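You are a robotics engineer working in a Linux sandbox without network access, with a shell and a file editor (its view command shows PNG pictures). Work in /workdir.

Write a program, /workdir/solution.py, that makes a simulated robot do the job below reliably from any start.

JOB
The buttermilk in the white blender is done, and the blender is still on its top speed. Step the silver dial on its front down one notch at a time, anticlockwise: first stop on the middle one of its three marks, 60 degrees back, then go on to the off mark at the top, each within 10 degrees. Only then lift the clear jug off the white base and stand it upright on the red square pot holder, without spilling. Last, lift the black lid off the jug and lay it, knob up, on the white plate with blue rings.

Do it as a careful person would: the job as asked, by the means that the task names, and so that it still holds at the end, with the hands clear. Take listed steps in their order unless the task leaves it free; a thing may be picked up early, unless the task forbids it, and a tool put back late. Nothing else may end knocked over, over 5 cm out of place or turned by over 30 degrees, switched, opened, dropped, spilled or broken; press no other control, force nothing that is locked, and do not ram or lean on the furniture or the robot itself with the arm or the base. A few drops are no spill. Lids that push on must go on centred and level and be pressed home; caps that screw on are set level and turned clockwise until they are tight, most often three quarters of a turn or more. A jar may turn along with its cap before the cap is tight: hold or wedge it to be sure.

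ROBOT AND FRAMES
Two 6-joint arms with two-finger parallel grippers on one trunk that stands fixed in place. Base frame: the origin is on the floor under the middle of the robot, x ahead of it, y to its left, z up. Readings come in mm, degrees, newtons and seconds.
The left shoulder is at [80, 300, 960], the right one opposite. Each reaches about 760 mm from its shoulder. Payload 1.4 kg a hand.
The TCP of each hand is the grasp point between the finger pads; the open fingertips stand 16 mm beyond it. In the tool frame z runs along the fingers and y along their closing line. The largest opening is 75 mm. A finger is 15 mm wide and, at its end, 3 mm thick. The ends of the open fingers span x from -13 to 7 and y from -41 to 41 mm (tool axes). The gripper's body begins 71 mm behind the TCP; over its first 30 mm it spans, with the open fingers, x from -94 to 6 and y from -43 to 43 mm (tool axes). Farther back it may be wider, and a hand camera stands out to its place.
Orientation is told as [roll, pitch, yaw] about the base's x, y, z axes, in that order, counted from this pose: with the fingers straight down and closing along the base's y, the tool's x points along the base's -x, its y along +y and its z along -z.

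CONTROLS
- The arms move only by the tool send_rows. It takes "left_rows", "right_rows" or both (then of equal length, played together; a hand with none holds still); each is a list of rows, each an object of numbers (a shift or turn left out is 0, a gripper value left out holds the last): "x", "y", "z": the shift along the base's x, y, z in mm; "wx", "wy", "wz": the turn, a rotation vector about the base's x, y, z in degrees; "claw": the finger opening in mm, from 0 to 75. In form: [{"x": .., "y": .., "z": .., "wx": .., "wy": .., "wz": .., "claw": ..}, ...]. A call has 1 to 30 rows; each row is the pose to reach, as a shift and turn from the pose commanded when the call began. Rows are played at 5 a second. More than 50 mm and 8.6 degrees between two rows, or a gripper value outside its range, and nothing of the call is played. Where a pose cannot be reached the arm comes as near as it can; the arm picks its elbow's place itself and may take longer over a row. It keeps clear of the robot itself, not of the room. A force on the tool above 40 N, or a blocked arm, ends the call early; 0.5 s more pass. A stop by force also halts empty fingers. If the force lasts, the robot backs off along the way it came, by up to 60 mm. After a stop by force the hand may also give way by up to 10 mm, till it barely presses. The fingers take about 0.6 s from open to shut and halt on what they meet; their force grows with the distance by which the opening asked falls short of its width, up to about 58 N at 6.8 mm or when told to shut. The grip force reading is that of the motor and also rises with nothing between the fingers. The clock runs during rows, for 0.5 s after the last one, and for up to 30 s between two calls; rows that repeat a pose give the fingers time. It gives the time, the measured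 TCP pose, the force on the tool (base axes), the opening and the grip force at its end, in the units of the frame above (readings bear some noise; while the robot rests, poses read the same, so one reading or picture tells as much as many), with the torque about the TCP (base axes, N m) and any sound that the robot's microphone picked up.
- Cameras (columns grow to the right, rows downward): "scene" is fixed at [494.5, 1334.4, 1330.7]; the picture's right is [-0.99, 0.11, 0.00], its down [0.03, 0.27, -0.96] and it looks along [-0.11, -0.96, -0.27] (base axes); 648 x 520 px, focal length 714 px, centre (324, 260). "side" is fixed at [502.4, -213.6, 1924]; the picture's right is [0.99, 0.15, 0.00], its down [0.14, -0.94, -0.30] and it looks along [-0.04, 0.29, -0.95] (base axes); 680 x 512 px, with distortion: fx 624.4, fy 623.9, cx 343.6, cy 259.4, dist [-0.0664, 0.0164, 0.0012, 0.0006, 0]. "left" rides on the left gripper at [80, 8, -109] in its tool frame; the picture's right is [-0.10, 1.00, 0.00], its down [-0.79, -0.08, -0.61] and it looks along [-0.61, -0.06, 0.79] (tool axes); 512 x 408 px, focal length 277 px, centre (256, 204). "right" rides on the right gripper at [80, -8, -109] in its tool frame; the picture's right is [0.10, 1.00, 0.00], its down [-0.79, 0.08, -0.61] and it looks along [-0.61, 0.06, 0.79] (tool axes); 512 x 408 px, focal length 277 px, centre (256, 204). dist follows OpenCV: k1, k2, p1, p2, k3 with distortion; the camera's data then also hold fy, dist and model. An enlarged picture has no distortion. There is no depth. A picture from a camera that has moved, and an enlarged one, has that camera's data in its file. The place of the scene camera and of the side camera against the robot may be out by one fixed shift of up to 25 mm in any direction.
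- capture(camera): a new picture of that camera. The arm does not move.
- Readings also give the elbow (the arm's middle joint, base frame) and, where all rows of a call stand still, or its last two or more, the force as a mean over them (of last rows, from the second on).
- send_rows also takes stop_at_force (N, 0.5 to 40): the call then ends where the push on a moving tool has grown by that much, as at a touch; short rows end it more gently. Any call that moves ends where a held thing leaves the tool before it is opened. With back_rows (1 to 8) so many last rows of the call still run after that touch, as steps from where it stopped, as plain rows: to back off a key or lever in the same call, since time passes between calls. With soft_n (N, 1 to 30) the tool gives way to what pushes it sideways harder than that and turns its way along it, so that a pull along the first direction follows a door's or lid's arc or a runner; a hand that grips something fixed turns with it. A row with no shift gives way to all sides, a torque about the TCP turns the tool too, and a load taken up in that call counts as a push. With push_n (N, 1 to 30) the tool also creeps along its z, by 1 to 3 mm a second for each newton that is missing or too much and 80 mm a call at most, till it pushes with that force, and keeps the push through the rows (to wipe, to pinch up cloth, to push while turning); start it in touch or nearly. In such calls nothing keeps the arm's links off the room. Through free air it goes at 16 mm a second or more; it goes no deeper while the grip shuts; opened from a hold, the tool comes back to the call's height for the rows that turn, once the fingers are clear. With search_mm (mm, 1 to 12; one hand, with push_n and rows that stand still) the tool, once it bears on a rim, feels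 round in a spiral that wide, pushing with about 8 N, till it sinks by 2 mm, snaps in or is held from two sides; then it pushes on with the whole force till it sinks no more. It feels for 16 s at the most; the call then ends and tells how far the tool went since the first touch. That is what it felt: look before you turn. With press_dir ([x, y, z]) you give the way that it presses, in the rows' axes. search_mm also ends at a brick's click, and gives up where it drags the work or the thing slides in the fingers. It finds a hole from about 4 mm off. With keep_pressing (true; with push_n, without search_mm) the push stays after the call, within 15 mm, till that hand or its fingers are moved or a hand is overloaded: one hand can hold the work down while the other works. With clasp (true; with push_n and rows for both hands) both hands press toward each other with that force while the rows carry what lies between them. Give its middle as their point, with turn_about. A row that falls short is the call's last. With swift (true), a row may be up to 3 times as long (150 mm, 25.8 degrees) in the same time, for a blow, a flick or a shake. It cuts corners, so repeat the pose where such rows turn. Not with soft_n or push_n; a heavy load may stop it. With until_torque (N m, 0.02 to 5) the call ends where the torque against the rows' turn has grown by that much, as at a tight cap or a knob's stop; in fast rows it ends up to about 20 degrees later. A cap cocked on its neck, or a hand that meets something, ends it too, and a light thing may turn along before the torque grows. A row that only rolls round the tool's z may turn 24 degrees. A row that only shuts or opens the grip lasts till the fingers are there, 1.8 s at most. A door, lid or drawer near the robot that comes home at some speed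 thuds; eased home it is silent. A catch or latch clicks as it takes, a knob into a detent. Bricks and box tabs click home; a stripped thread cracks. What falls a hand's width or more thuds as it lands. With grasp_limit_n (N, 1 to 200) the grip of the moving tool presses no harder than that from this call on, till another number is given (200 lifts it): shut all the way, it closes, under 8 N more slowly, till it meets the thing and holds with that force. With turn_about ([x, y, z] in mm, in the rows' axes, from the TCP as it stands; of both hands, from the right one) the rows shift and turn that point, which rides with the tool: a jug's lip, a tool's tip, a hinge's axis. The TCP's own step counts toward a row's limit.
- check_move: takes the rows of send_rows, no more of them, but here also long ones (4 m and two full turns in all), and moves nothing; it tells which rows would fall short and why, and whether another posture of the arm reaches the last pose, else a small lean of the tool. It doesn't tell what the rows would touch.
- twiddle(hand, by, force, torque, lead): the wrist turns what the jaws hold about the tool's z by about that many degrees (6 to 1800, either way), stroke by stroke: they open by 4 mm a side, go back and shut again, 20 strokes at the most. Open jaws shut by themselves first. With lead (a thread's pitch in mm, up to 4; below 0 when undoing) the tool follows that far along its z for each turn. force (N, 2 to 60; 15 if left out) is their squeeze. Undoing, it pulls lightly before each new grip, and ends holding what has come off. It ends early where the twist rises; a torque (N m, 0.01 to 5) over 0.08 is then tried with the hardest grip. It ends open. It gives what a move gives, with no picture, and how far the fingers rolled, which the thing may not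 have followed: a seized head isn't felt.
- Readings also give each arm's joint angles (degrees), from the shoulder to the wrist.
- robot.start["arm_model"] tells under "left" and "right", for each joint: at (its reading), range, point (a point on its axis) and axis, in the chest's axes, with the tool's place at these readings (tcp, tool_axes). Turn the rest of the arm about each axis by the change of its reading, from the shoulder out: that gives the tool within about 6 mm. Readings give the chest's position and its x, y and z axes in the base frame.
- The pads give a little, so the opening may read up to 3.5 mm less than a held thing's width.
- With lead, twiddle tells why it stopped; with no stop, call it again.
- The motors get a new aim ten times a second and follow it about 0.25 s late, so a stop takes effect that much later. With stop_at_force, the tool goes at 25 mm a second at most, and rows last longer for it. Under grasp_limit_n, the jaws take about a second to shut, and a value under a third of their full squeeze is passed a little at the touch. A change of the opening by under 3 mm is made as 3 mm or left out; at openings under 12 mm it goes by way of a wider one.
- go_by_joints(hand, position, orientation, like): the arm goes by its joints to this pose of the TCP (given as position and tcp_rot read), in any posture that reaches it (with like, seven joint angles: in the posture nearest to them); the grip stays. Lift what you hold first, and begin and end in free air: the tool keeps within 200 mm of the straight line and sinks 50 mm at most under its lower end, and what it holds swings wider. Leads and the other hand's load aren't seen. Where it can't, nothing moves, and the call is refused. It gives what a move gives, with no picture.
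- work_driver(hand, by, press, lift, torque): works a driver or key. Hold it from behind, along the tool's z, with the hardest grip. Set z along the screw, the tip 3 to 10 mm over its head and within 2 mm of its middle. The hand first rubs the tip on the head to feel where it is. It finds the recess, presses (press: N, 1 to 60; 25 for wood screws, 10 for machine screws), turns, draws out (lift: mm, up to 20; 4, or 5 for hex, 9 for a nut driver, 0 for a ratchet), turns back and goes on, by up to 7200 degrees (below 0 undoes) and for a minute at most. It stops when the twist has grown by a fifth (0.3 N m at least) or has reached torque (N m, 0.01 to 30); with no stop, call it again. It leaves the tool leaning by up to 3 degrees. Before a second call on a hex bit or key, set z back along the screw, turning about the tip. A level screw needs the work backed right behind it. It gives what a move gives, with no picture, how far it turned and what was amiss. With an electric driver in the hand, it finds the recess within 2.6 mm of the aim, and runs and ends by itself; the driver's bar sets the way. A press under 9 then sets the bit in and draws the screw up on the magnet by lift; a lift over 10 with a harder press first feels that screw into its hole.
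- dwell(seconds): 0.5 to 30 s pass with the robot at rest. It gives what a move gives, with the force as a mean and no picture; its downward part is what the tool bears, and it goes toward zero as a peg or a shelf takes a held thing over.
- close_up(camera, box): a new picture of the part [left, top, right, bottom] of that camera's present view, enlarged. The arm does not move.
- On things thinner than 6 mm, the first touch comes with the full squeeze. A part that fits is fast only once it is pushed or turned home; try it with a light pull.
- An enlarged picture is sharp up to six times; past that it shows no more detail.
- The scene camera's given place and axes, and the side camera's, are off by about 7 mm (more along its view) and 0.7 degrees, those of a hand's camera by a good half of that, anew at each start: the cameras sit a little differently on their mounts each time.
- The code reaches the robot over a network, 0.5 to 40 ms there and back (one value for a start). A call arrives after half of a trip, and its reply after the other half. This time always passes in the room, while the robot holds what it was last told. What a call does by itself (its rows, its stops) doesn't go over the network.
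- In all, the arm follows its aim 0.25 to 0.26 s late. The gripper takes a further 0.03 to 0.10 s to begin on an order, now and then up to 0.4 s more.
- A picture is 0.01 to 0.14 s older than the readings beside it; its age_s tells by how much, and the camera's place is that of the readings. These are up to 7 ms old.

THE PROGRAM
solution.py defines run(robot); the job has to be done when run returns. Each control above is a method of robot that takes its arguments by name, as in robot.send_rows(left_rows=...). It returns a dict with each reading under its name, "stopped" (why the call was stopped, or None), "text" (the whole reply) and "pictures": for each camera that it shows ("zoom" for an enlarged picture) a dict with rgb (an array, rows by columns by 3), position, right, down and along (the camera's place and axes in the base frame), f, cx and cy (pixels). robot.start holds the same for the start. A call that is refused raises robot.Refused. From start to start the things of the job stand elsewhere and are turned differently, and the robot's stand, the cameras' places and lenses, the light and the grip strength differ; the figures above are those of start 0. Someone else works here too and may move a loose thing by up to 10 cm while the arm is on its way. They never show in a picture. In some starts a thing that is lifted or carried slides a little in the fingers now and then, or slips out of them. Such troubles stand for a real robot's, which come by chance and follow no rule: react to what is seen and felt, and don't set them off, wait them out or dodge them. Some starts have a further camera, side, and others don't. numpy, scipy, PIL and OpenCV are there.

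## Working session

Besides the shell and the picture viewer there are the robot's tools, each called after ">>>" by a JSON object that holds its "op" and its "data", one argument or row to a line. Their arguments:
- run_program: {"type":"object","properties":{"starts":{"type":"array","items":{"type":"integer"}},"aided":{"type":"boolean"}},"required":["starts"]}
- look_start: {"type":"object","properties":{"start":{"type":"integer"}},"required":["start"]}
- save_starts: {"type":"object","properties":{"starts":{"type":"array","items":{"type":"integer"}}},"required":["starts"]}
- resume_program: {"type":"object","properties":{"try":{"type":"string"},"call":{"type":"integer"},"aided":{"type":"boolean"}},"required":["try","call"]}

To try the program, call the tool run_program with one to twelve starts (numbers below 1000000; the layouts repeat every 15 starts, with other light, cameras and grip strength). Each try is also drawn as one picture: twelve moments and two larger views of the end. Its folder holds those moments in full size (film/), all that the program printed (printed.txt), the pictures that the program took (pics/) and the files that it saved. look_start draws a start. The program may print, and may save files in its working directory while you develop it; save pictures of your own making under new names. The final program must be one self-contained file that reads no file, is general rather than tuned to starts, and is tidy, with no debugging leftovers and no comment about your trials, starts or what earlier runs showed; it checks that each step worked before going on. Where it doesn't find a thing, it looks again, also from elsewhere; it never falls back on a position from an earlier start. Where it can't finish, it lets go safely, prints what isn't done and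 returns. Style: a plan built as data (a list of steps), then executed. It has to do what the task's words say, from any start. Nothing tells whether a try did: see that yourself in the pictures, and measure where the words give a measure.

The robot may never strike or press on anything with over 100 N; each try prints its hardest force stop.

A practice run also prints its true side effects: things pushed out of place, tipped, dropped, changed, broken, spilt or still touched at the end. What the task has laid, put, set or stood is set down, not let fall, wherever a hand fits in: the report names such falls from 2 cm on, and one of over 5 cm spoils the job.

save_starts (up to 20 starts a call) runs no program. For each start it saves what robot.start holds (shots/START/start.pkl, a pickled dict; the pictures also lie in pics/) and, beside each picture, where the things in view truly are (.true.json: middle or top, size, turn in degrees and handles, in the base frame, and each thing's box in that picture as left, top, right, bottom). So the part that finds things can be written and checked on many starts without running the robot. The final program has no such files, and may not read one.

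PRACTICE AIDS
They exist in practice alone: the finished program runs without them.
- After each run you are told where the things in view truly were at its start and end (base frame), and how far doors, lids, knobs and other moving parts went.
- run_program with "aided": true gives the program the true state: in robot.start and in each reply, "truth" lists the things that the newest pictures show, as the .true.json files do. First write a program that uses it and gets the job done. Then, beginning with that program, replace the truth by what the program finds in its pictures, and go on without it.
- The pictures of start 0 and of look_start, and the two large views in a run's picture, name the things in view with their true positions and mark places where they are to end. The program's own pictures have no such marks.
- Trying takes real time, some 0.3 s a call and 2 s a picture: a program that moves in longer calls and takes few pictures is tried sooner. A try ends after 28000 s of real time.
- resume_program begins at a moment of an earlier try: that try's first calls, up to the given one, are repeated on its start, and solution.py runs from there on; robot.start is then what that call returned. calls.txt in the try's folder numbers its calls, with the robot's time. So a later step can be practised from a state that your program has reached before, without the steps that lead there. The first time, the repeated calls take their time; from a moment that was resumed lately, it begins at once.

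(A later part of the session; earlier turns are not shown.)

View /workdir/v/a.png

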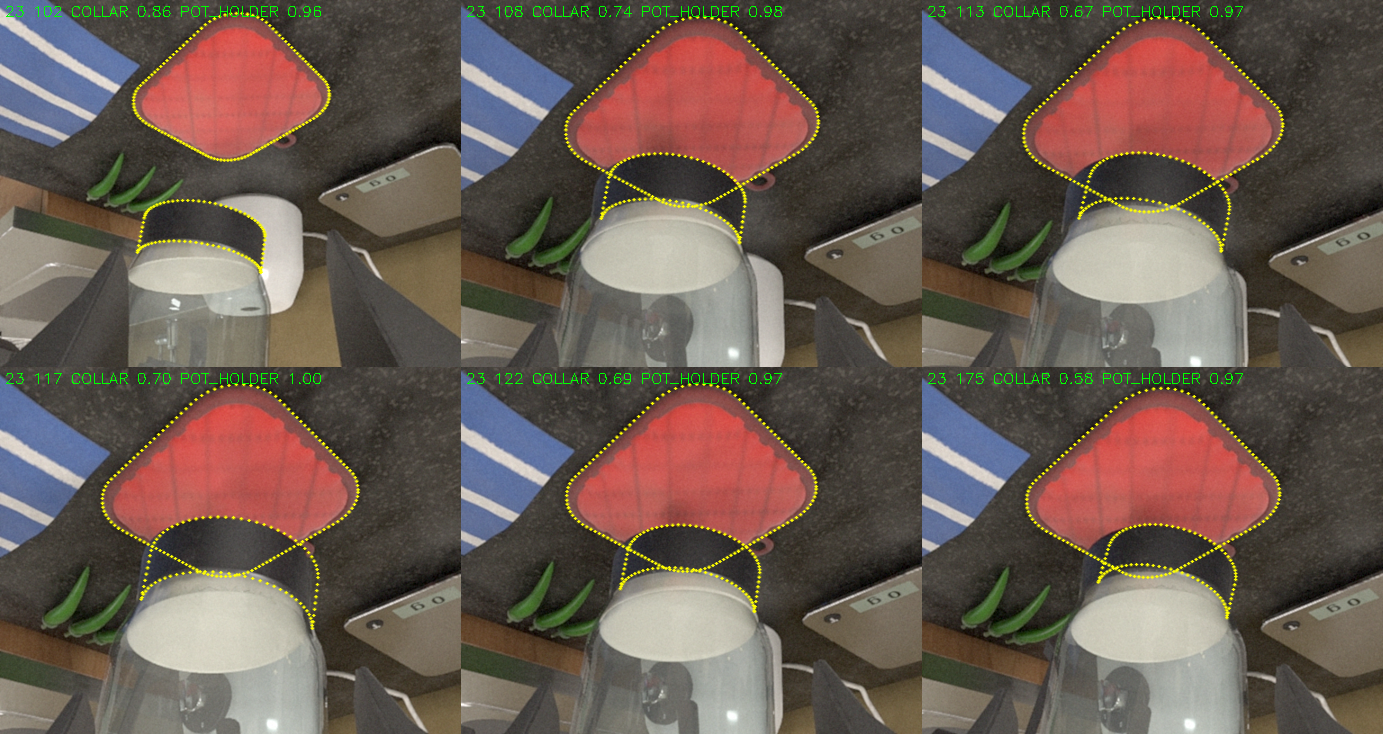

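```bash
cd /workdir; ls; cat src/e_job.py
```

```text
acc.py
build.sh
bundle.py
cal.py
dv.py
e1.py
e10.py
e11.py
e12.py
e13.py
e14.py
e15.py
e16.py
e17.py
e2.py
e3.py
e4.py
e5.py
e6.py
e7.py
e8.py
e9.py
ed.py
exp.py
fv.py
ih.py
jl.py
k1.py
ld.py
lib.py
m1.py
m10.py
m11.py
m12.py
m13.py
m14.py
m15.py
m16.py
m17.py
m2.py
m3.py
m4.py
m5.py
m6.py
m7.py
m8.py
m9.py
mk.sh
mont.py
off.py
ov.py
pics
pv.py
res.py
runs
sh.py
shots
solution.py
src
src_ctx4
src_ctx5
src_ctx6
src_ctx7
src_ctx8
start0
summ.py
sup.py
t1.py
t2.py
t3.py
t4.py
t5.py
t6.py
tl.py
tr.sh
v
x1.py
x2.py
x3.py
x4.py
x5.py
x6.py
x7.py
x8.py
xb.sh
# ---------------------------------------------------------------- finding and watching

COUNTER = 800
SURE, LIKELY, UNCHANGED = 0.7, 0.55, 0.38  # shares of an outline that lie on edges

# A thing on the counter, the hand that looks for it, and its lookouts as (eye, point looked at).
Landmark = namedtuple("Landmark", "name shape yaws sway least side lookouts")
THE_BLENDER = Landmark("blender", BLENDER, (0,), (5, 5, 10), SURE, "right", [
    ((270, -100, 1020), (620, -60, 900)), ((280, -250, 1060), (660, -120, 900)), ((280, -10, 1060), (660, 0, 900))])
THE_POT_HOLDER = Landmark("pot holder", POT_HOLDER, (0, 30, 60), (6, 6, 20), SURE, "left", [
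    ((230, 370, 1070), (510, 110, 810)), ((240, 340, 1130), (520, -30, 810)), ((240, 380, 1130), (540, 260, 810))])
THE_PLATE = Landmark("plate", PLATE, (0,), (6, 6, 0), SURE, "right", [
    ((300, -160, 1100), (340, 350, 810)), ((280, -130, 1160), (440, 400, 810)), ((300, -130, 1160), (270, 400, 810))])
THE_FALLEN_LID = Landmark("lid", LID, (0,), (8, 8, 0), LIKELY, "left", [
    ((220, 400, 1070), (370, 320, 810)), ((230, 370, 1070), (450, 190, 810)), ((230, 300, 1070), (440, 430, 810))])


class Astray(Trouble):
    """A thing is not, or no longer, where it should be."""


def scan(view, landmark):
    """The best fit of the landmark on all the counter that this view shows."""
    cells = np.array(list(product(range(250, 850, 100), range(-400, 601, 100), [COUNTER])), float)
    guesses = [upright(cell, yaw) for cell in cells[view.shows(cells + 30 * UP)] for yaw in landmark.yaws]
    return locate(view, landmark.shape, guesses, (56, 56, 56), landmark.sway, 8)


def search_for(arm, landmark):
    """Look from one lookout after another. Gives the landmark's pose and where it was seen from."""
    for eye, point in landmark.lookouts:
        arm.leap(arm.facing(eye, point))
        arm.wait(0.5)
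        pose, support = scan(arm.look(), landmark)
        if support > landmark.least:
            return pose, eye
    raise Trouble(f"the {landmark.name} is nowhere to be seen")


def seek(arm, shape, guesses, sway, viewpoints, claw):
    """Look near the guesses from one viewpoint after another. Gives the pose, or None."""
    for viewpoint in viewpoints:
        arm.move(viewpoint, claw)
        view = arm.look()
        pose, support = surest(locate(view, shape, [guess], (40, 40, 40), sway, 4) for guess in guesses)
        if support > LIKELY:
            return pose
    return None


def sight(view, name, shape, guess, spread, sway, step=4):
    """A closer fit of a thing that has been found before."""
    pose, support = locate(view, shape, [guess], spread, sway, step)
    require(support > LIKELY, f"the {name} is not where it was seen")
    return pose


class Watch:
    """A hand that keeps its camera on the landmark on which the other hand sets something down."""

    def __init__(self, arm, landmark):
        self.arm, self.landmark = arm, landmark
        self.find()

    def find(self):
        arm, landmark = self.arm, self.landmark
        self.pose, eye = search_for(arm, landmark)
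        arm.leap(arm.facing(eye, self.pose.place + 25 * UP))
        arm.wait(0.5)
        self.pose = sight(arm.zoom(self.rim, 30), landmark.name, landmark.shape, self.pose, (24, 24, 24), landmark.sway)

    @property
    def rim(self):
        return self.pose.at(self.landmark.shape[0].points)

    @property
    def frame(self):
        """The landmark's place, with axes that are level as the landmark shows the counter to be."""
        return Pose(self.pose.place, rotation(lean_of(self.pose)))

    def confirm(self, view):
        pose, support = locate(view, self.landmark.shape, [self.pose], (12, 12, 0), (0, 0, self.landmark.sway[2]), 4)
        if support < SURE:
            raise Astray(f"the {self.landmark.name} has been moved")
        self.pose = pose

    def spot(self, cargo, guesses, landed):
        """The cargo's pose against the landmark, near one of the guesses. None if it does not show."""
        def seated(guess):
            height = cargo.seat + cargo.radius * np.hypot(*guess.turn[:2, 2])
            return Pose(level(guess.place) + UP * height, guess.turn)
        shape, spread = (cargo.standing, (24, 24, 2)) if landed else (cargo.hanging, (48, 48, 40))
        guesses = [self.frame.carrying(seated(guess) if landed else guess) for guess in guesses]
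        view = self.arm.zoom([*self.rim, *guesses[0].at(lathe((cargo.radius, 0), (cargo.radius, 35)))], 35)
        sway = 3 + len(guesses)
        pose, support = surest(locate(view, shape, [guess], spread, (sway, sway, 0), 4) for guess in guesses)
        body = lathe((cargo.radius + 6, -5), (cargo.radius + 21, 200))
        view.cover((pose if support > LIKELY else guesses[0]).at(body))
        self.confirm(view)
        return self.frame.seeing(pose) if support > LIKELY else None


# ---------------------------------------------------------------- carrying

Cargo = namedtuple("Cargo", [
    "name",
    "hanging", "standing", "radius",  # what the watching hand sees of it
    "weight", "mass_centre",          # in N, and in its own frame
    "width", "claw",                  # of the part gripped, and the opening that lets it go
    "droop",                          # how far its load rolls the hand beyond the readings
    "pace", "lift",                   # the longest step of its carry, and the carry's height
    "seat",                           # its foot's height over the counter at the end
    "heights",                        # where its way down pauses for a look
    "touch"])                         # the lag that tells of its landing
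THE_JUG = Cargo("jug", COLLAR, COLLAR, radius=50, weight=9.6, mass_centre=JUG_MASS_CENTRE, width=16, claw=35,
                droop=2, pace=25, lift=85, seat=POT_HOLDER_TOP, heights=(110, 45), touch=26)
THE_LID = Cargo("lid", LID_FOOT, LID_TOP, radius=70, weight=1.0, mass_centre=20 * UP, width=50, claw=WIDE_OPEN,
                droop=0, pace=200, lift=45, seat=PLATE_WELL, heights=(45, 25), touch=9)

FULL_GRIP, HINGE_GRIP = 200, 10
RIGHTS_ITSELF = 15  # a lean from which the jug settles on its foot when it is let go
FULL_RAKE, RAKE_PER_MM = 22, 0.45  # how far the jug is tilted toward the hand, and per mm that it is up
SETTLING = 10  # how far the tilted jug swings round its handle, till it rests against the hand


class Carry:
    """A thing in a hand. Places are those of its foot; swing is the hand's yaw since it gripped."""

    def __init__(self, arm, cargo, pose):
        arm.grip(FULL_GRIP, cargo.width, cargo.name)
        self.arm, self.cargo, self.pose = arm, cargo, pose
        self.grasp = arm.pose
        self.hang = self.stance = self.grasp.seeing(pose)  # in the tool frame: as it is, and stood upright
        self.foot = self.hang.place
        self.tilt = np.zeros(3)
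        self.aim = upright(pose.place)
        self.floor = pose.place[2]
        self.lags = []

    @property
    def place(self):
        return self.arm.pose.at(self.foot)

    @property
    def lean(self):
        return self.aim.turn @ self.tilt

    @property
    def leaning(self):
        return np.linalg.norm(self.tilt) > RIGHTS_ITSELF

    @property
    def held(self):
        return self.arm.opening > self.cargo.width / 2

    @property
    def lag(self):
        """How far above its aim the thing hangs in free air."""
        return np.mean(self.lags) if self.lags else 0.0

    def tool_for(self, aim, droop=0.0):
        turn = aim.turn @ rotation(self.pose.turn[:, 0] * droop) @ self.grasp.turn
        return Pose(aim.place - turn @ self.foot, turn)

    def braced(self, aim, share):
        tool = self.tool_for(aim, share * self.cargo.droop)
        return self.arm.chain.braced(tool, self.hang.at(self.cargo.mass_centre), share * self.cargo.weight)

    def move(self, aim, share):
        self.arm.move(self.braced(aim, share))

    def inspect(self):
        """The lid hangs under the fingers, where it cannot lean."""

    def postures(self):
        """The poses that the thing may have."""
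        return [upright(self.place)]

    def seen_as(self, pose):
        """Take in the other hand's sight of it. Gives its place in the terms of that sight."""
        return pose.place

    def bear(self, aim, share=1.0):
        """Aim the hand so that, with this share of the thing's weight on it, the thing is at aim."""
        self.move(aim, share)
        self.aim = aim
        if abs(self.arm.opening - self.cargo.width) > 4:
            self.arm.wait(1)
        require(self.held, f"the {self.cargo.name} slipped out of the fingers")

    def go(self, place, swing=None):
        """Carry it in short steps. The arm's friction leaves it within a band about each aim."""
        goal = Pose(place - UP * self.lag, self.aim.turn if swing is None else yawed(swing))
        for aim in self.aim.path_to(goal, self.cargo.pace, 8):
            self.bear(aim)
            if self.place[2] > self.pose.place[2] + 15:
                self.lags.append(self.place[2] - aim.place[2])

    def take_weight(self):
        for share in (0.45, 0.9):
            self.bear(self.aim, share)

    def rise(self):
        """Go up till the foot is well clear of where the thing stood."""
        top = self.pose.place[2] + self.cargo.lift
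        self.go(level(self.aim.place) + UP * top)
        for _ in range(9):
            self.inspect()
            if self.place[2] > top - self.cargo.touch:
                return
            self.bear(self.aim.moved(20 * UP))
        raise Trouble(f"the {self.cargo.name} does not come up")

    def land(self):
        """Lower it till the hand no longer follows its aim."""
        for _ in range(24):
            self.bear(self.aim.moved(-UP * self.cargo.touch / 3))
            if self.place[2] - self.aim.place[2] > self.lag + self.cargo.touch:
                return
        raise Trouble(f"the {self.cargo.name} meets nothing to stand on")

    def let_go(self):
        """Hand over the weight and open. Gives the thing's pose."""
        for share in (0.5, 0.0):
            self.bear(Pose(self.place, self.aim.turn), share)
        rest = Pose(self.place, self.aim.turn @ self.grasp.turn @ self.stance.turn)
        self.arm.release(self.cargo.claw)
        return rest


class JugCarry(Carry):
    """The jug hangs beside the fingers, and leans if it slips. foot is then where its foot will be
    once it is tipped back over its lowest edge."""

    def __init__(self, arm, pose):
        super().__init__(arm, THE_JUG, pose.swung(pose.at(HANDLE_GRIP), SETTLING * UP))
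        self.looks = self.hang.carrying(upright(HANDLE_GRIP))
        self.rake = np.zeros(3)

    def move(self, aim, share):
        """Tilt the jug toward the hand, as far as its height and the wrist allow. It then hangs on
        the fingers as on a hook, and does not rely on their squeeze alone."""
        height = aim.place[2] + self.lag - self.floor if share == 1 else 0
        angles = np.arange(np.clip(RAKE_PER_MM * height, 0, FULL_RAKE), -5, -2)
        rakes = -np.outer(angles, aim.turn @ self.grasp.turn[:, 1])
        self.rake, tool = max(((rake, self.braced(aim.moved(spin=rake), share)) for rake in rakes),
                              key=lambda choice: min(2, self.arm.chain.margin(choice[1])))
        self.arm.leap(tool)

    def inspect(self):
        """See whether the jug has slipped in the fingers, and if so roughly how it hangs now."""
        tool, view = self.arm.pose, self.arm.look()
        if locate(view, HELD_JUG, [tool.carrying(self.looks)], (4, 4, 4), (3, 3, 3), 4).support > UNCHANGED:
            return
        gripped = Pose(tool.at((0, 0, -10)), tool.turn @ self.grasp.turn.T @ self.pose.turn)
        guesses = [gripped.moved(spin=tool.turn[:, 1] * pitch).carrying(upright(-15 * UP, yaw))
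                   for pitch in range(-40, 71, 10) for yaw in range(-90, 61, 15)]
        pose, support = locate(view, HELD_JUG, guesses, (15, 15, 25), (10, 10, 10))
        if support > LIKELY:
            self.looks = tool.seeing(pose)
            self.rehang(pose.carrying(upright(-HANDLE_GRIP)))

    def rehang(self, pose):
        before, self.hang = self.place, self.arm.pose.seeing(pose)
        tool = self.arm.pose.moved(spin=-self.rake)
        pose = tool.carrying(self.hang)
        stood = stood_up(pose, self.cargo.radius)
        self.foot = tool.own(stood.place)
        self.stance = Pose(stood.at(pose.own(tool.place)), tool.turn).seeing(stood)
        self.tilt = self.aim.turn.T @ lean_of(pose)
        self.aim = self.aim.moved(self.place - before)

    def hinged(self, spin):
        return self.arm.pose.carrying(self.hang).swung(self.arm.pose.place, spin)

    def relean(self, lean):
        self.rehang(self.hinged(-lean_of(self.hinged(np.zeros(3)))).swung(self.arm.pose.place, lean))

    def postures(self):
        if not self.tilt.any():
            return [Pose(self.place, rotation(self.rake))]
        return [self.hinged(self.arm.pose.turn[:, 1] * pitch) for pitch in (0, -10, 10, -20, 20)]

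    def seen_as(self, pose):
        if self.tilt.any():
            self.relean(lean_of(pose))
        return pose.place + self.arm.pose.turn @ (self.foot - self.hang.place)

    def tip_back(self):
        """With its edge on the ground, draw its handle over, the loosened fingers serving as a hinge."""
        angle = np.linalg.norm(self.lean)
        pressed = Pose(self.place - 10 * UP, self.aim.turn)
        self.bear(pressed, 0.3)
        self.arm.grip(HINGE_GRIP, self.cargo.width, "handle")
        for lean in np.linspace(self.lean, self.lean * 5 / angle, int(angle / 5) + 1)[1:]:
            self.relean(lean)
            self.bear(pressed, 0.3)
        self.arm.grip(FULL_GRIP, self.cargo.width, "handle")


# ---------------------------------------------------------------- the job

DIAL_TOLERANCE = 5
HANDLE_DEPTH = 25  # how far behind the TCP the handle is held, where the fingers are broad
HANDLE_TURN = tool_turn(0, -88, 2)
ON_TARGET, WELL_ON = 18, 25  # how far from the middle a thing may be, in the hand and let go
ATTEMPTS = 4


class Job:
    """The steps. What a hand has found is kept in terms of that hand's own readings."""

    def __init__(self, robot):
        readings = dict(robot.start)
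        self.arms = {side: Arm(robot, readings, side) for side in ("left", "right")}
        self.left, self.right = self.arms.values()
        self.blender = self.jug = self.lid = self.watch = self.carry = None
        self.target = None  # the watched landmark's place, for the hand that carries

    def rest(self, *sides):
        for side in sides:
            arm = self.arms[side]
            arm.move(Pose(np.array([340, np.sign(arm.shoulder[1]) * 320, 1110]), tool_turn(0, -30, 0)), WIDE_OPEN)

    def find_blender(self):
        if self.blender is None:
            self.blender, _ = search_for(self.right, THE_BLENDER)

    # The dial

    def read_dial(self):
        view = self.right.zoom([self.blender.at(DIAL.place)], 62)
        self.blender = sight(view, "dial", DISC, self.blender, (24, 24, 24), (0, 0, 0))
        angle, clarity = dial_angle(view, self.blender)
        require(clarity > 2, "the dial cannot be read")
        return angle

    def dial_grasp(self, roll, distance=0):
        tool = Pose(self.blender.at(DIAL.at((4, 0, 21 + distance))), self.blender.turn @ tool_turn(0, -57, 0))
        return tool.swung(self.blender.at(DIAL.place), self.blender.turn @ DIAL_AXIS * roll)

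    def turn_dial(self, mark):
        arm = self.right
        arm.move(self.dial_grasp(0, 75), 55)
        excess = np.clip(self.read_dial() - mark, -65, 65)
        if abs(excess) <= DIAL_TOLERANCE:
            return
        arm.reach(self.dial_grasp(excess / 2, 45))
        self.read_dial()
        arm.reach(self.dial_grasp(excess / 2), 8)
        arm.grip(25, 33, "dial")
        centre, axis = self.blender.at(DIAL.place), self.blender.turn @ DIAL_AXIS
        arm.play([arm.aim.swung(centre, -axis * angle) for angle in np.linspace(0, excess, 14)[1:]])
        arm.release(55)
        arm.move(arm.aim.moved(-55 * axis), pace=15)

    def check_dial(self, mark):
        self.right.wait(2)
        require(abs(self.read_dial() - mark) <= DIAL_TOLERANCE, "the dial is off its mark")

    # Taking the jug and the lid

    def find_jug(self):
        if self.jug is None:
            self.jug = Pose(self.blender.at(BASE_HEIGHT * UP), self.blender.turn)
        guesses = [self.jug.moved(spin=UP * yaw) for yaw in (-15, 0, 15)]
        viewpoints = [Pose(self.jug.at(place), self.jug.turn @ tool_turn(0, -70, 0))
                      for place in ((-150, -120, 120), (-170, -170, 170), (-190, -80, 150))]
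        pose = seek(self.right, JUG, guesses, (2, 2, 10), viewpoints, THE_JUG.claw)
        require(pose is not None, "the jug is nowhere to be seen")
        self.jug = pose

    def handle_grasp(self, distance=0):
        return self.jug.carrying(Pose(HANDLE_GRIP + (HANDLE_DEPTH - distance, 0, 0), HANDLE_TURN))

    def take_jug(self):
        arm = self.right
        arm.reach(self.handle_grasp(66 + HANDLE_DEPTH))
        self.jug = sight(arm.look(), "handle", HANDLE_BEND, self.jug, (4, 18, 18), (1, 0.5, 0), 3)
        arm.reach(self.handle_grasp(31 + HANDLE_DEPTH), 12)
        self.jug = sight(arm.look(), "handle", HANDLE_BEND, self.jug, (3, 8, 8), (0, 0, 0), 2)
        arm.reach(self.handle_grasp(), 8)
        self.carry = JugCarry(arm, self.jug)

    def knob_grasp(self, pitch, back=0, up=0):
        yaw = heading(self.lid.place - self.left.shoulder)
        turn = self.lid.turn @ tool_turn(0, -pitch, yaw)
        corner = self.lid.at(yawed(yaw) @ (-back, 0, KNOB_FOOT + 1.5 + up))
        return Pose(corner - turn @ FINGER_CORNER, turn)

    def knob_pitch(self):
        def room(pitch):
            return min(8, self.left.chain.margin(self.knob_grasp(pitch, up=55)))
        return max((35, 40, 45, 50, 55), key=room)

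    def seek_lid(self):
        pitch = self.knob_pitch()
        viewpoints = [self.knob_grasp(pitch, 90, 75), self.knob_grasp(pitch - 12, 50, 90)]
        return seek(self.left, LID, [self.lid], (5, 5, 0), viewpoints, WIDE_OPEN)

    def find_lid(self):
        """Look where the lid was left, and failing that all over the counter."""
        pose = self.seek_lid()
        if pose is None:
            self.rest("left")
            self.lid, _ = search_for(self.left, THE_FALLEN_LID)
            pose = self.seek_lid()
        require(pose is not None, "the lid is nowhere to be seen")
        self.lid = pose

    def take_lid(self):
        arm, pitch = self.left, self.knob_pitch()
        arm.reach(self.knob_grasp(pitch, 30, 25))
        self.lid = sight(arm.look(), "lid", LID, self.lid, (15, 15, 15), (2, 2, 0), 3)
        arm.reach(self.knob_grasp(pitch, 0, 8), 10)
        self.lid = sight(arm.look(), "lid", LID, self.lid, (6, 6, 6), (1, 1, 0), 2)
        arm.reach(self.knob_grasp(pitch), 4)
        self.carry = Carry(arm, THE_LID, self.lid)

    # Carrying and setting down

    def watch_over(self, landmark):
        self.watch = Watch(self.arms[landmark.side], landmark)
        self.target = level(self.watch.pose.place) + COUNTER * UP

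    def relate_to_blender(self):
        """Put the target in the right hand's terms, by way of the blender that both hands see."""
        seen, support = scan(self.left.look(), THE_BLENDER)
        offset = seen.own(self.watch.pose.place) if support > SURE else self.blender.own(self.target)
        self.target = self.blender.at(level(offset))

    def best_swing(self):
        """The swing that leaves most room to the joints, and between the hand and the blender."""
        carry, arm = self.carry, self.carry.arm
        natural = heading(self.target - arm.shoulder) - heading(carry.pose.place - arm.shoulder)

        def merit(swing):
            tool = carry.tool_for(upright(self.target + carry.cargo.seat * UP, swing))
            above = tool.moved(UP * (carry.place - self.target))
            tool = tool.moved(tool.turn @ (carry.foot - carry.stance.place))
            room = min(12, arm.chain.margin(tool, tool.moved(-70 * tool.turn[:, 2]), above))
            if carry.cargo is THE_JUG:
                gaps = np.linalg.norm((tool.at(HAND_CORNERS) - self.blender.place)[:, :2], axis=1) - BASE_RADIUS
                room = min(room, (gaps.min() - 10) / 3)
            return room - abs(swing - natural) / 15
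        return max(range(-60, 81, 10), key=merit)

    def carry_over(self):
        carry = self.carry
        carry.rise()
        carry.go(level(self.target) + UP * (carry.pose.place[2] + carry.cargo.lift), self.best_swing())
        carry.floor = self.target[2] + carry.cargo.seat

    def lift(self):
        self.carry.take_weight()
        self.carry_over()

    def measure(self, landed=False):
        """The cargo's offset from its seat, as the watching hand sees it."""
        carry = self.carry
        carry.arm.wait(0.5)
        carry.inspect()
        pose = self.watch.spot(carry.cargo, [pose.moved(-self.target) for pose in carry.postures()], landed)
        if pose is not None:
            offset = carry.seen_as(pose)
            self.target = carry.place - offset
        return carry.place - self.target - carry.cargo.seat * UP

    def lower(self):
        carry, cargo = self.carry, self.carry.cargo
        self.watch.confirm(self.watch.arm.zoom(self.watch.rim, 30))
        for height in cargo.heights + cargo.heights[-1:] * 3:
            carry.go(self.target + UP * (cargo.seat + height))
            miss = level(self.measure())
            if height == cargo.heights[-1] and np.linalg.norm(miss) < 8:
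                break
        carry.bear(carry.aim.moved(-miss))
        carry.land()
        for _ in range(ATTEMPTS):
            if np.linalg.norm(self.measure(landed=True)) > ON_TARGET:
                raise Astray(f"the {cargo.name} has come down beside its place")
            if not carry.leaning:
                return
            carry.tip_back()
        raise Trouble(f"the {cargo.name} cannot be stood up")

    def set_down(self):
        """Bring the cargo down on the landmark, and follow the landmark if it is moved meanwhile."""
        for _ in range(ATTEMPTS):
            try:
                return self.lower()
            except Astray as trouble:
                print(f"Looking again: {trouble}.")
            self.carry.rise()
            before = self.watch.pose.place
            self.watch.find()
            self.target = self.target + level(self.watch.pose.place - before)
            self.carry_over()
        raise Trouble(f"the {self.carry.cargo.name} does not come to rest on the {self.watch.landmark.name}")

    def leave(self, pose):
        """Note where the hand has left its cargo."""
        if self.carry.cargo is THE_JUG:
            self.jug = pose
        else:
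            self.lid = pose
        self.carry = None

    def release(self):
        arm = self.carry.arm
        self.leave(self.carry.let_go())
        arm.back_off()

    def check_placed(self, cargo):
        pose = self.watch.spot(cargo, [upright((0, 0, 0))], landed=True)
        require(pose is not None and np.linalg.norm(level(pose.place)) < WELL_ON,
                f"the {cargo.name} is not squarely on the {self.watch.landmark.name}")
        if cargo is THE_JUG:
            top = self.watch.frame.at(pose.place + LID_SEAT * UP)
            self.lid = upright(level(top) + UP * (COUNTER + cargo.seat + LID_SEAT))

    # After trouble

    def put_down(self):
        """Free the hand that carries. What has slipped out is expected at the nearer end of its way."""
        carry = self.carry
        if carry is None:
            return
        seat = Pose(self.target + carry.cargo.seat * UP, carry.aim.turn @ carry.pose.turn)
        gone, to_go = (np.linalg.norm(level(end.place - carry.place)) for end in (carry.pose, seat))
        if not carry.held:
            return self.leave(carry.pose if gone < to_go else seat)
        if gone > ON_TARGET:
            self.carry_over()
            carry.go(seat.place + UP * carry.cargo.heights[-1])
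        carry.land()
        if carry.leaning:
            carry.tip_back()
        self.release()

    def withdraw(self):
        for arm in self.arms.values():
            if arm.gripping:
                arm.release(min(WIDE_OPEN, arm.opening + 20))
            arm.back_off()
        self.blender = None


PLAN = [
    ("raise the hands", [(Job.rest, "left", "right")]),
    ("turn the dial to its middle mark", [(Job.find_blender,), (Job.turn_dial, 60), (Job.check_dial, 60)]),
    ("turn the dial to the off mark", [(Job.find_blender,), (Job.turn_dial, 0), (Job.check_dial, 0)]),
    ("stand the jug on the pot holder", [
        (Job.find_blender,), (Job.watch_over, THE_POT_HOLDER), (Job.relate_to_blender,), (Job.find_jug,),
        (Job.take_jug,), (Job.lift,), (Job.set_down,), (Job.release,), (Job.check_placed, THE_JUG)]),
    ("lay the lid on the plate", [
        (Job.rest, "right"), (Job.watch_over, THE_PLATE), (Job.find_lid,),
        (Job.take_lid,), (Job.lift,), (Job.set_down,), (Job.release,), (Job.check_placed, THE_LID)]),
    ("take the hands clear", [(Job.rest, "left", "right")]),
]
RECOVERY = [(Job.put_down,), (Job.withdraw,), (Job.rest, "left", "right")]


def attempt(job, steps):
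    try:
        for step, *arguments in steps:
            step(job, *arguments)
    except Trouble as trouble:
        print(f"Trouble: {trouble}.")
        return False
    return True


def accomplish(job, steps):
    """Try the steps a few times; after each trouble the hands are freed and drawn away."""
    for _ in range(ATTEMPTS):
        if attempt(job, steps):
            return True
        if not any(attempt(job, RECOVERY) for _ in range(ATTEMPTS)):
            break
    return False


def run(robot):
    job = Job(robot)
    for index, (_, steps) in enumerate(PLAN):
        if not accomplish(job, steps):
            print("Not done: " + "; ".join(goal for goal, _ in PLAN[index:]) + ".")
            return
    print("Done.")
```

```bash
cd /workdir; cat src/a_head.py src/b_shapes.py
```

```text
"""Switch the blender off, stand its jug on the pot holder and lay the lid on the plate.

Things are found by fitting their known outlines to the hand cameras' pictures. The arms are
soft and their readings are off by some degrees, so each grasp is aimed from close by, each
setting down is watched by the other hand's camera, and heights are found by touch.
Lengths are in mm and angles in degrees.
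"""
from collections import namedtuple
from itertools import product

import cv2
import numpy as np
from scipy.ndimage import map_coordinates
from scipy.spatial.transform import Rotation

UP = np.array([0.0, 0.0, 1.0])
FINGERS_DOWN = np.diag([-1.0, 1.0, -1.0])


class Trouble(Exception):
    """A step could not be finished."""


def require(condition, complaint):
    if not condition:
        raise Trouble(complaint)


# ---------------------------------------------------------------- geometry

def unit(vector):
    return np.asarray(vector, float) / np.linalg.norm(vector)


def rotation(vector):
    return Rotation.from_rotvec(np.asarray(vector, float), degrees=True).as_matrix()


def rotation_vector(matrix):
    return Rotation.from_matrix(matrix).as_rotvec(degrees=True)


def yawed(angle):
    return rotation(UP * angle)


def heading(vector):
    return np.degrees(np.arctan2(vector[1], vector[0]))


def level(vector):
    return np.array([vector[0], vector[1], 0.0])


def tool_turn(roll, pitch, yaw):
    return Rotation.from_euler("xyz", [roll, pitch, yaw], degrees=True).as_matrix() @ FINGERS_DOWN


def tool_angles(turn):
    return Rotation.from_matrix(turn @ FINGERS_DOWN.T).as_euler("xyz", degrees=True)


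class Pose(namedtuple("Pose", "place turn")):
    """A frame: its origin and its rotation matrix."""

    def at(self, points):
        return np.asarray(points, float) @ self.turn.T + self.place

    def own(self, points):
        return (np.asarray(points, float) - self.place) @ self.turn

    def carrying(self, inner):
        """A pose given in this frame, in the terms of the outer one."""
        return Pose(self.at(inner.place), self.turn @ inner.turn)

    def seeing(self, outer):
        return Pose(self.own(outer.place), self.turn.T @ outer.turn)

    def moved(self, shift=(0, 0, 0), spin=(0, 0, 0)):
        return Pose(self.place + np.asarray(shift, float), rotation(spin) @ self.turn)

    def swung(self, pivot, spin):
        swing = rotation(spin)
        return Pose(pivot + swing @ (self.place - pivot), swing @ self.turn)

    def gap_to(self, other):
        return other.place - self.place, rotation_vector(other.turn @ self.turn.T)

    def path_to(self, other, longest, widest):
        """Even steps to the other pose, none longer or turning wider than this."""
        shift, spin = self.gap_to(other)
        count = int(max(np.linalg.norm(shift) / longest, np.linalg.norm(spin) / widest)) + 1
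        return [self.moved(shift * share, spin * share) for share in np.arange(1, count + 1) / count]


def upright(place, yaw=0.0):
    return Pose(np.asarray(place, float), yawed(yaw))


def lean_of(pose):
    """The rotation vector that takes the vertical to the pose's z axis."""
    across = np.cross(UP, pose.turn[:, 2])
    return across / np.sinc(np.arccos(min(1.0, pose.turn[2, 2])) / np.pi) * 180 / np.pi


def stood_up(pose, radius):
    """A leaning thing, tipped back over the lowest edge of its round foot."""
    lean = lean_of(pose)
    edge = pose.place + radius * np.cross(lean, pose.turn[:, 2]) / max(np.linalg.norm(lean), 1e-6)
    return pose.swung(edge, -lean)


# ---------------------------------------------------------------- shapes

LIGHT, WHITE, RED = 0, 1, 2

# A convex piece of a thing. sign: +1 where it is lighter (or redder) than what lies round it.
# kind: a "solid" hides other solids' edges, a "mark" lies on a surface, a "band" is the near
# side of an upright cylinder. keep picks the outline points that count.
Part = namedtuple("Part", "points sign layer kind keep", defaults=(LIGHT, "solid", None))


def lathe(*profile):
    """Points of a body of revolution about z, from (radius, height) pairs."""
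    angles = np.linspace(0, 2 * np.pi, 64, endpoint=False)
    return np.concatenate([np.c_[radius * np.cos(angles), radius * np.sin(angles), np.full(64, height)]
                           for radius, height in profile])


def rod(start, end, radius):
    ball = lathe(*((radius * np.cos(a), radius * np.sin(a)) for a in np.linspace(-1.3, 1.3, 7)))[::4]
    return np.r_[ball + start, ball + end]


def dark_band(radius, bottom, top, keep=None):
    return Part(np.array([[radius, 0, bottom], [radius, 0, top]], float), -1, kind="band", keep=keep)


def rounded_square(half, corner, height):
    ring = lathe((corner, height))
    return ring + (half - corner) * np.sign(ring) * [1, 1, 0]


def finger(side, opening, root):
    """A finger in the tool frame, from its tip back to root: (z, far edge's x, thickness)."""
    z, x, thickness = root
    corners = [(6.5, 0, 16), (-6.7, 0, 16), (6.5, 2.6, 16), (-6.7, 2.6, 16),
               (6.5, 0, z), (x, 0, z), (6.5, thickness, z)]
    return (np.array(corners) + [0, opening / 2, 0]) * [1, side, 1]


def fingertips(opening):
    def near_tip(points):
        return (points[:, 2] > -10) | ((points[:, 2] > -30) & (np.abs(points[:, 1]) < opening / 2 + 0.5))
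    return [Part(finger(side, opening, (-34, -40.8, 11.7)), -1, keep=near_tip) for side in (1, -1)]


GRIPPER_BODY = np.array(list(product((-60, 6), (-60, 60), (-66, -100))), float)
HAND_CORNERS = np.array([(0, -27, 16), (0, 27, 16), (0, -45, -70), (0, 45, -70), (95, -30, -110), (95, 15, -110)])
FINGER_CORNER = np.array([6.5, 0, 16])


class Lens:
    """A hand camera in its tool frame; error is how far it truly sits from its given place."""

    def __init__(self, picture, tool):
        self.place = tool.own(picture["position"])
        self.axes = np.array([picture["right"], picture["down"], picture["along"]]) @ tool.turn
        self.focal = picture["f"]
        self.centre = np.array([picture["cx"], picture["cy"]])
        self.size = np.array(picture["rgb"].shape[1::-1])
        self.error = np.zeros(3)

    def project(self, points):
        local = (points - self.place - self.error) @ self.axes.T
        return self.focal * local[..., :2] / np.maximum(local[..., 2:], 1.0) + self.centre

    def mask(self, opening):
        mask = np.zeros(self.size[::-1], np.uint8)
        if opening is not None:
            for piece in [finger(side, opening, (-66, -63, 23)) for side in (1, -1)] + [GRIPPER_BODY]:
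                cv2.fillConvexPoly(mask, cv2.convexHull(self.project(piece).astype(np.int32)), 1)
        return cv2.dilate(mask, np.ones((13, 13), np.uint8)) > 0


# Each thing's own frame stands on the middle of its foot. The blender's dial faces -x, and the
# jug's handle points to -y.
DIAL_AXIS = unit([1, 0, -0.06])
DIAL = Pose(np.array([-81.5, 0, 84.4]), np.array([np.cross([0, 1, 0], -DIAL_AXIS), [0, 1, 0], -DIAL_AXIS]).T)
BLADE_HEIGHT = 24
BASE_RADIUS, BASE_HEIGHT = 85, 150
DISC = [Part(DIAL.at(lathe((35.8, 0), (35.8, -5))), -1, kind="mark")]
BLENDER = DISC + [Part(lathe((85, 12), (84.4, 40), (81.8, 90), (77.4, 115), (61, 149)), 1, WHITE,
                       keep=lambda points: points[:, 2] < 143)]

HANDLE_LINE = [(0, -74, 77.5), (0, -99, 88.8), (0, -108, 102.5), (0, -108, 168), (0, -99, 178.3), (0, -78, 182)]
HANDLE_GRIP = np.array([0, -108, 116.0])
HANDLE = [Part(rod(start, end, 8.7), -1, keep=lambda points: points[:, 1] < -77)
          for start, end in zip(HANDLE_LINE, HANDLE_LINE[1:])]
HANDLE_BEND = [part._replace(keep=lambda points: (points[:, 1] < -77) & (points[:, 2] < 145)) for part in HANDLE[:3]]
COLLAR = [dark_band(50, 0, 31.5)]
JUG = COLLAR + HANDLE
JUG_MASS_CENTRE = np.array([0, -8, 88.0])
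LID_SEAT = 193

KNOB_FOOT = 28
CAP = Part(lathe((73.5, 13), (73.5, 22), (70.5, 25), (25, KNOB_FOOT)), -1)
KNOB = Part(lathe((25, KNOB_FOOT), (25, 36), (22, 39)), -1)
PLUG = Part(lathe((62, 0), (63, 12)), -1)
LID = [CAP, KNOB, dark_band(73.5, 13, 22, keep=lambda points: points[:, 2] > 21.9), dark_band(25, KNOB_FOOT, 36)]
# Over the plate only the lid's lower edge shows against white; on it, that edge is lost in shadow.
LID_FOOT = [CAP._replace(keep=lambda points: points[:, 2] < 21), PLUG]
LID_TOP = [CAP._replace(keep=lambda points: points[:, 2] > 21), KNOB]
# The hand that holds the jug sees its handle and, through the glass, its lid. The origin is the point gripped.
HELD_JUG = ([Part(part.points - HANDLE_GRIP, -1, keep=lambda points: points[:, 1] < 31) for part in HANDLE]
            + [Part(part.points - HANDLE_GRIP + LID_SEAT * UP, -1) for part in (CAP, PLUG)])

POT_HOLDER = [Part(np.r_[rounded_square(73, 34.5, 4), rounded_square(73, 34.5, 7)], 1, RED)]
POT_HOLDER_TOP = 11
PLATE = [Part(lathe((130, 22.4), (130, 24)), 1, WHITE)]
PLATE_WELL = 4
```

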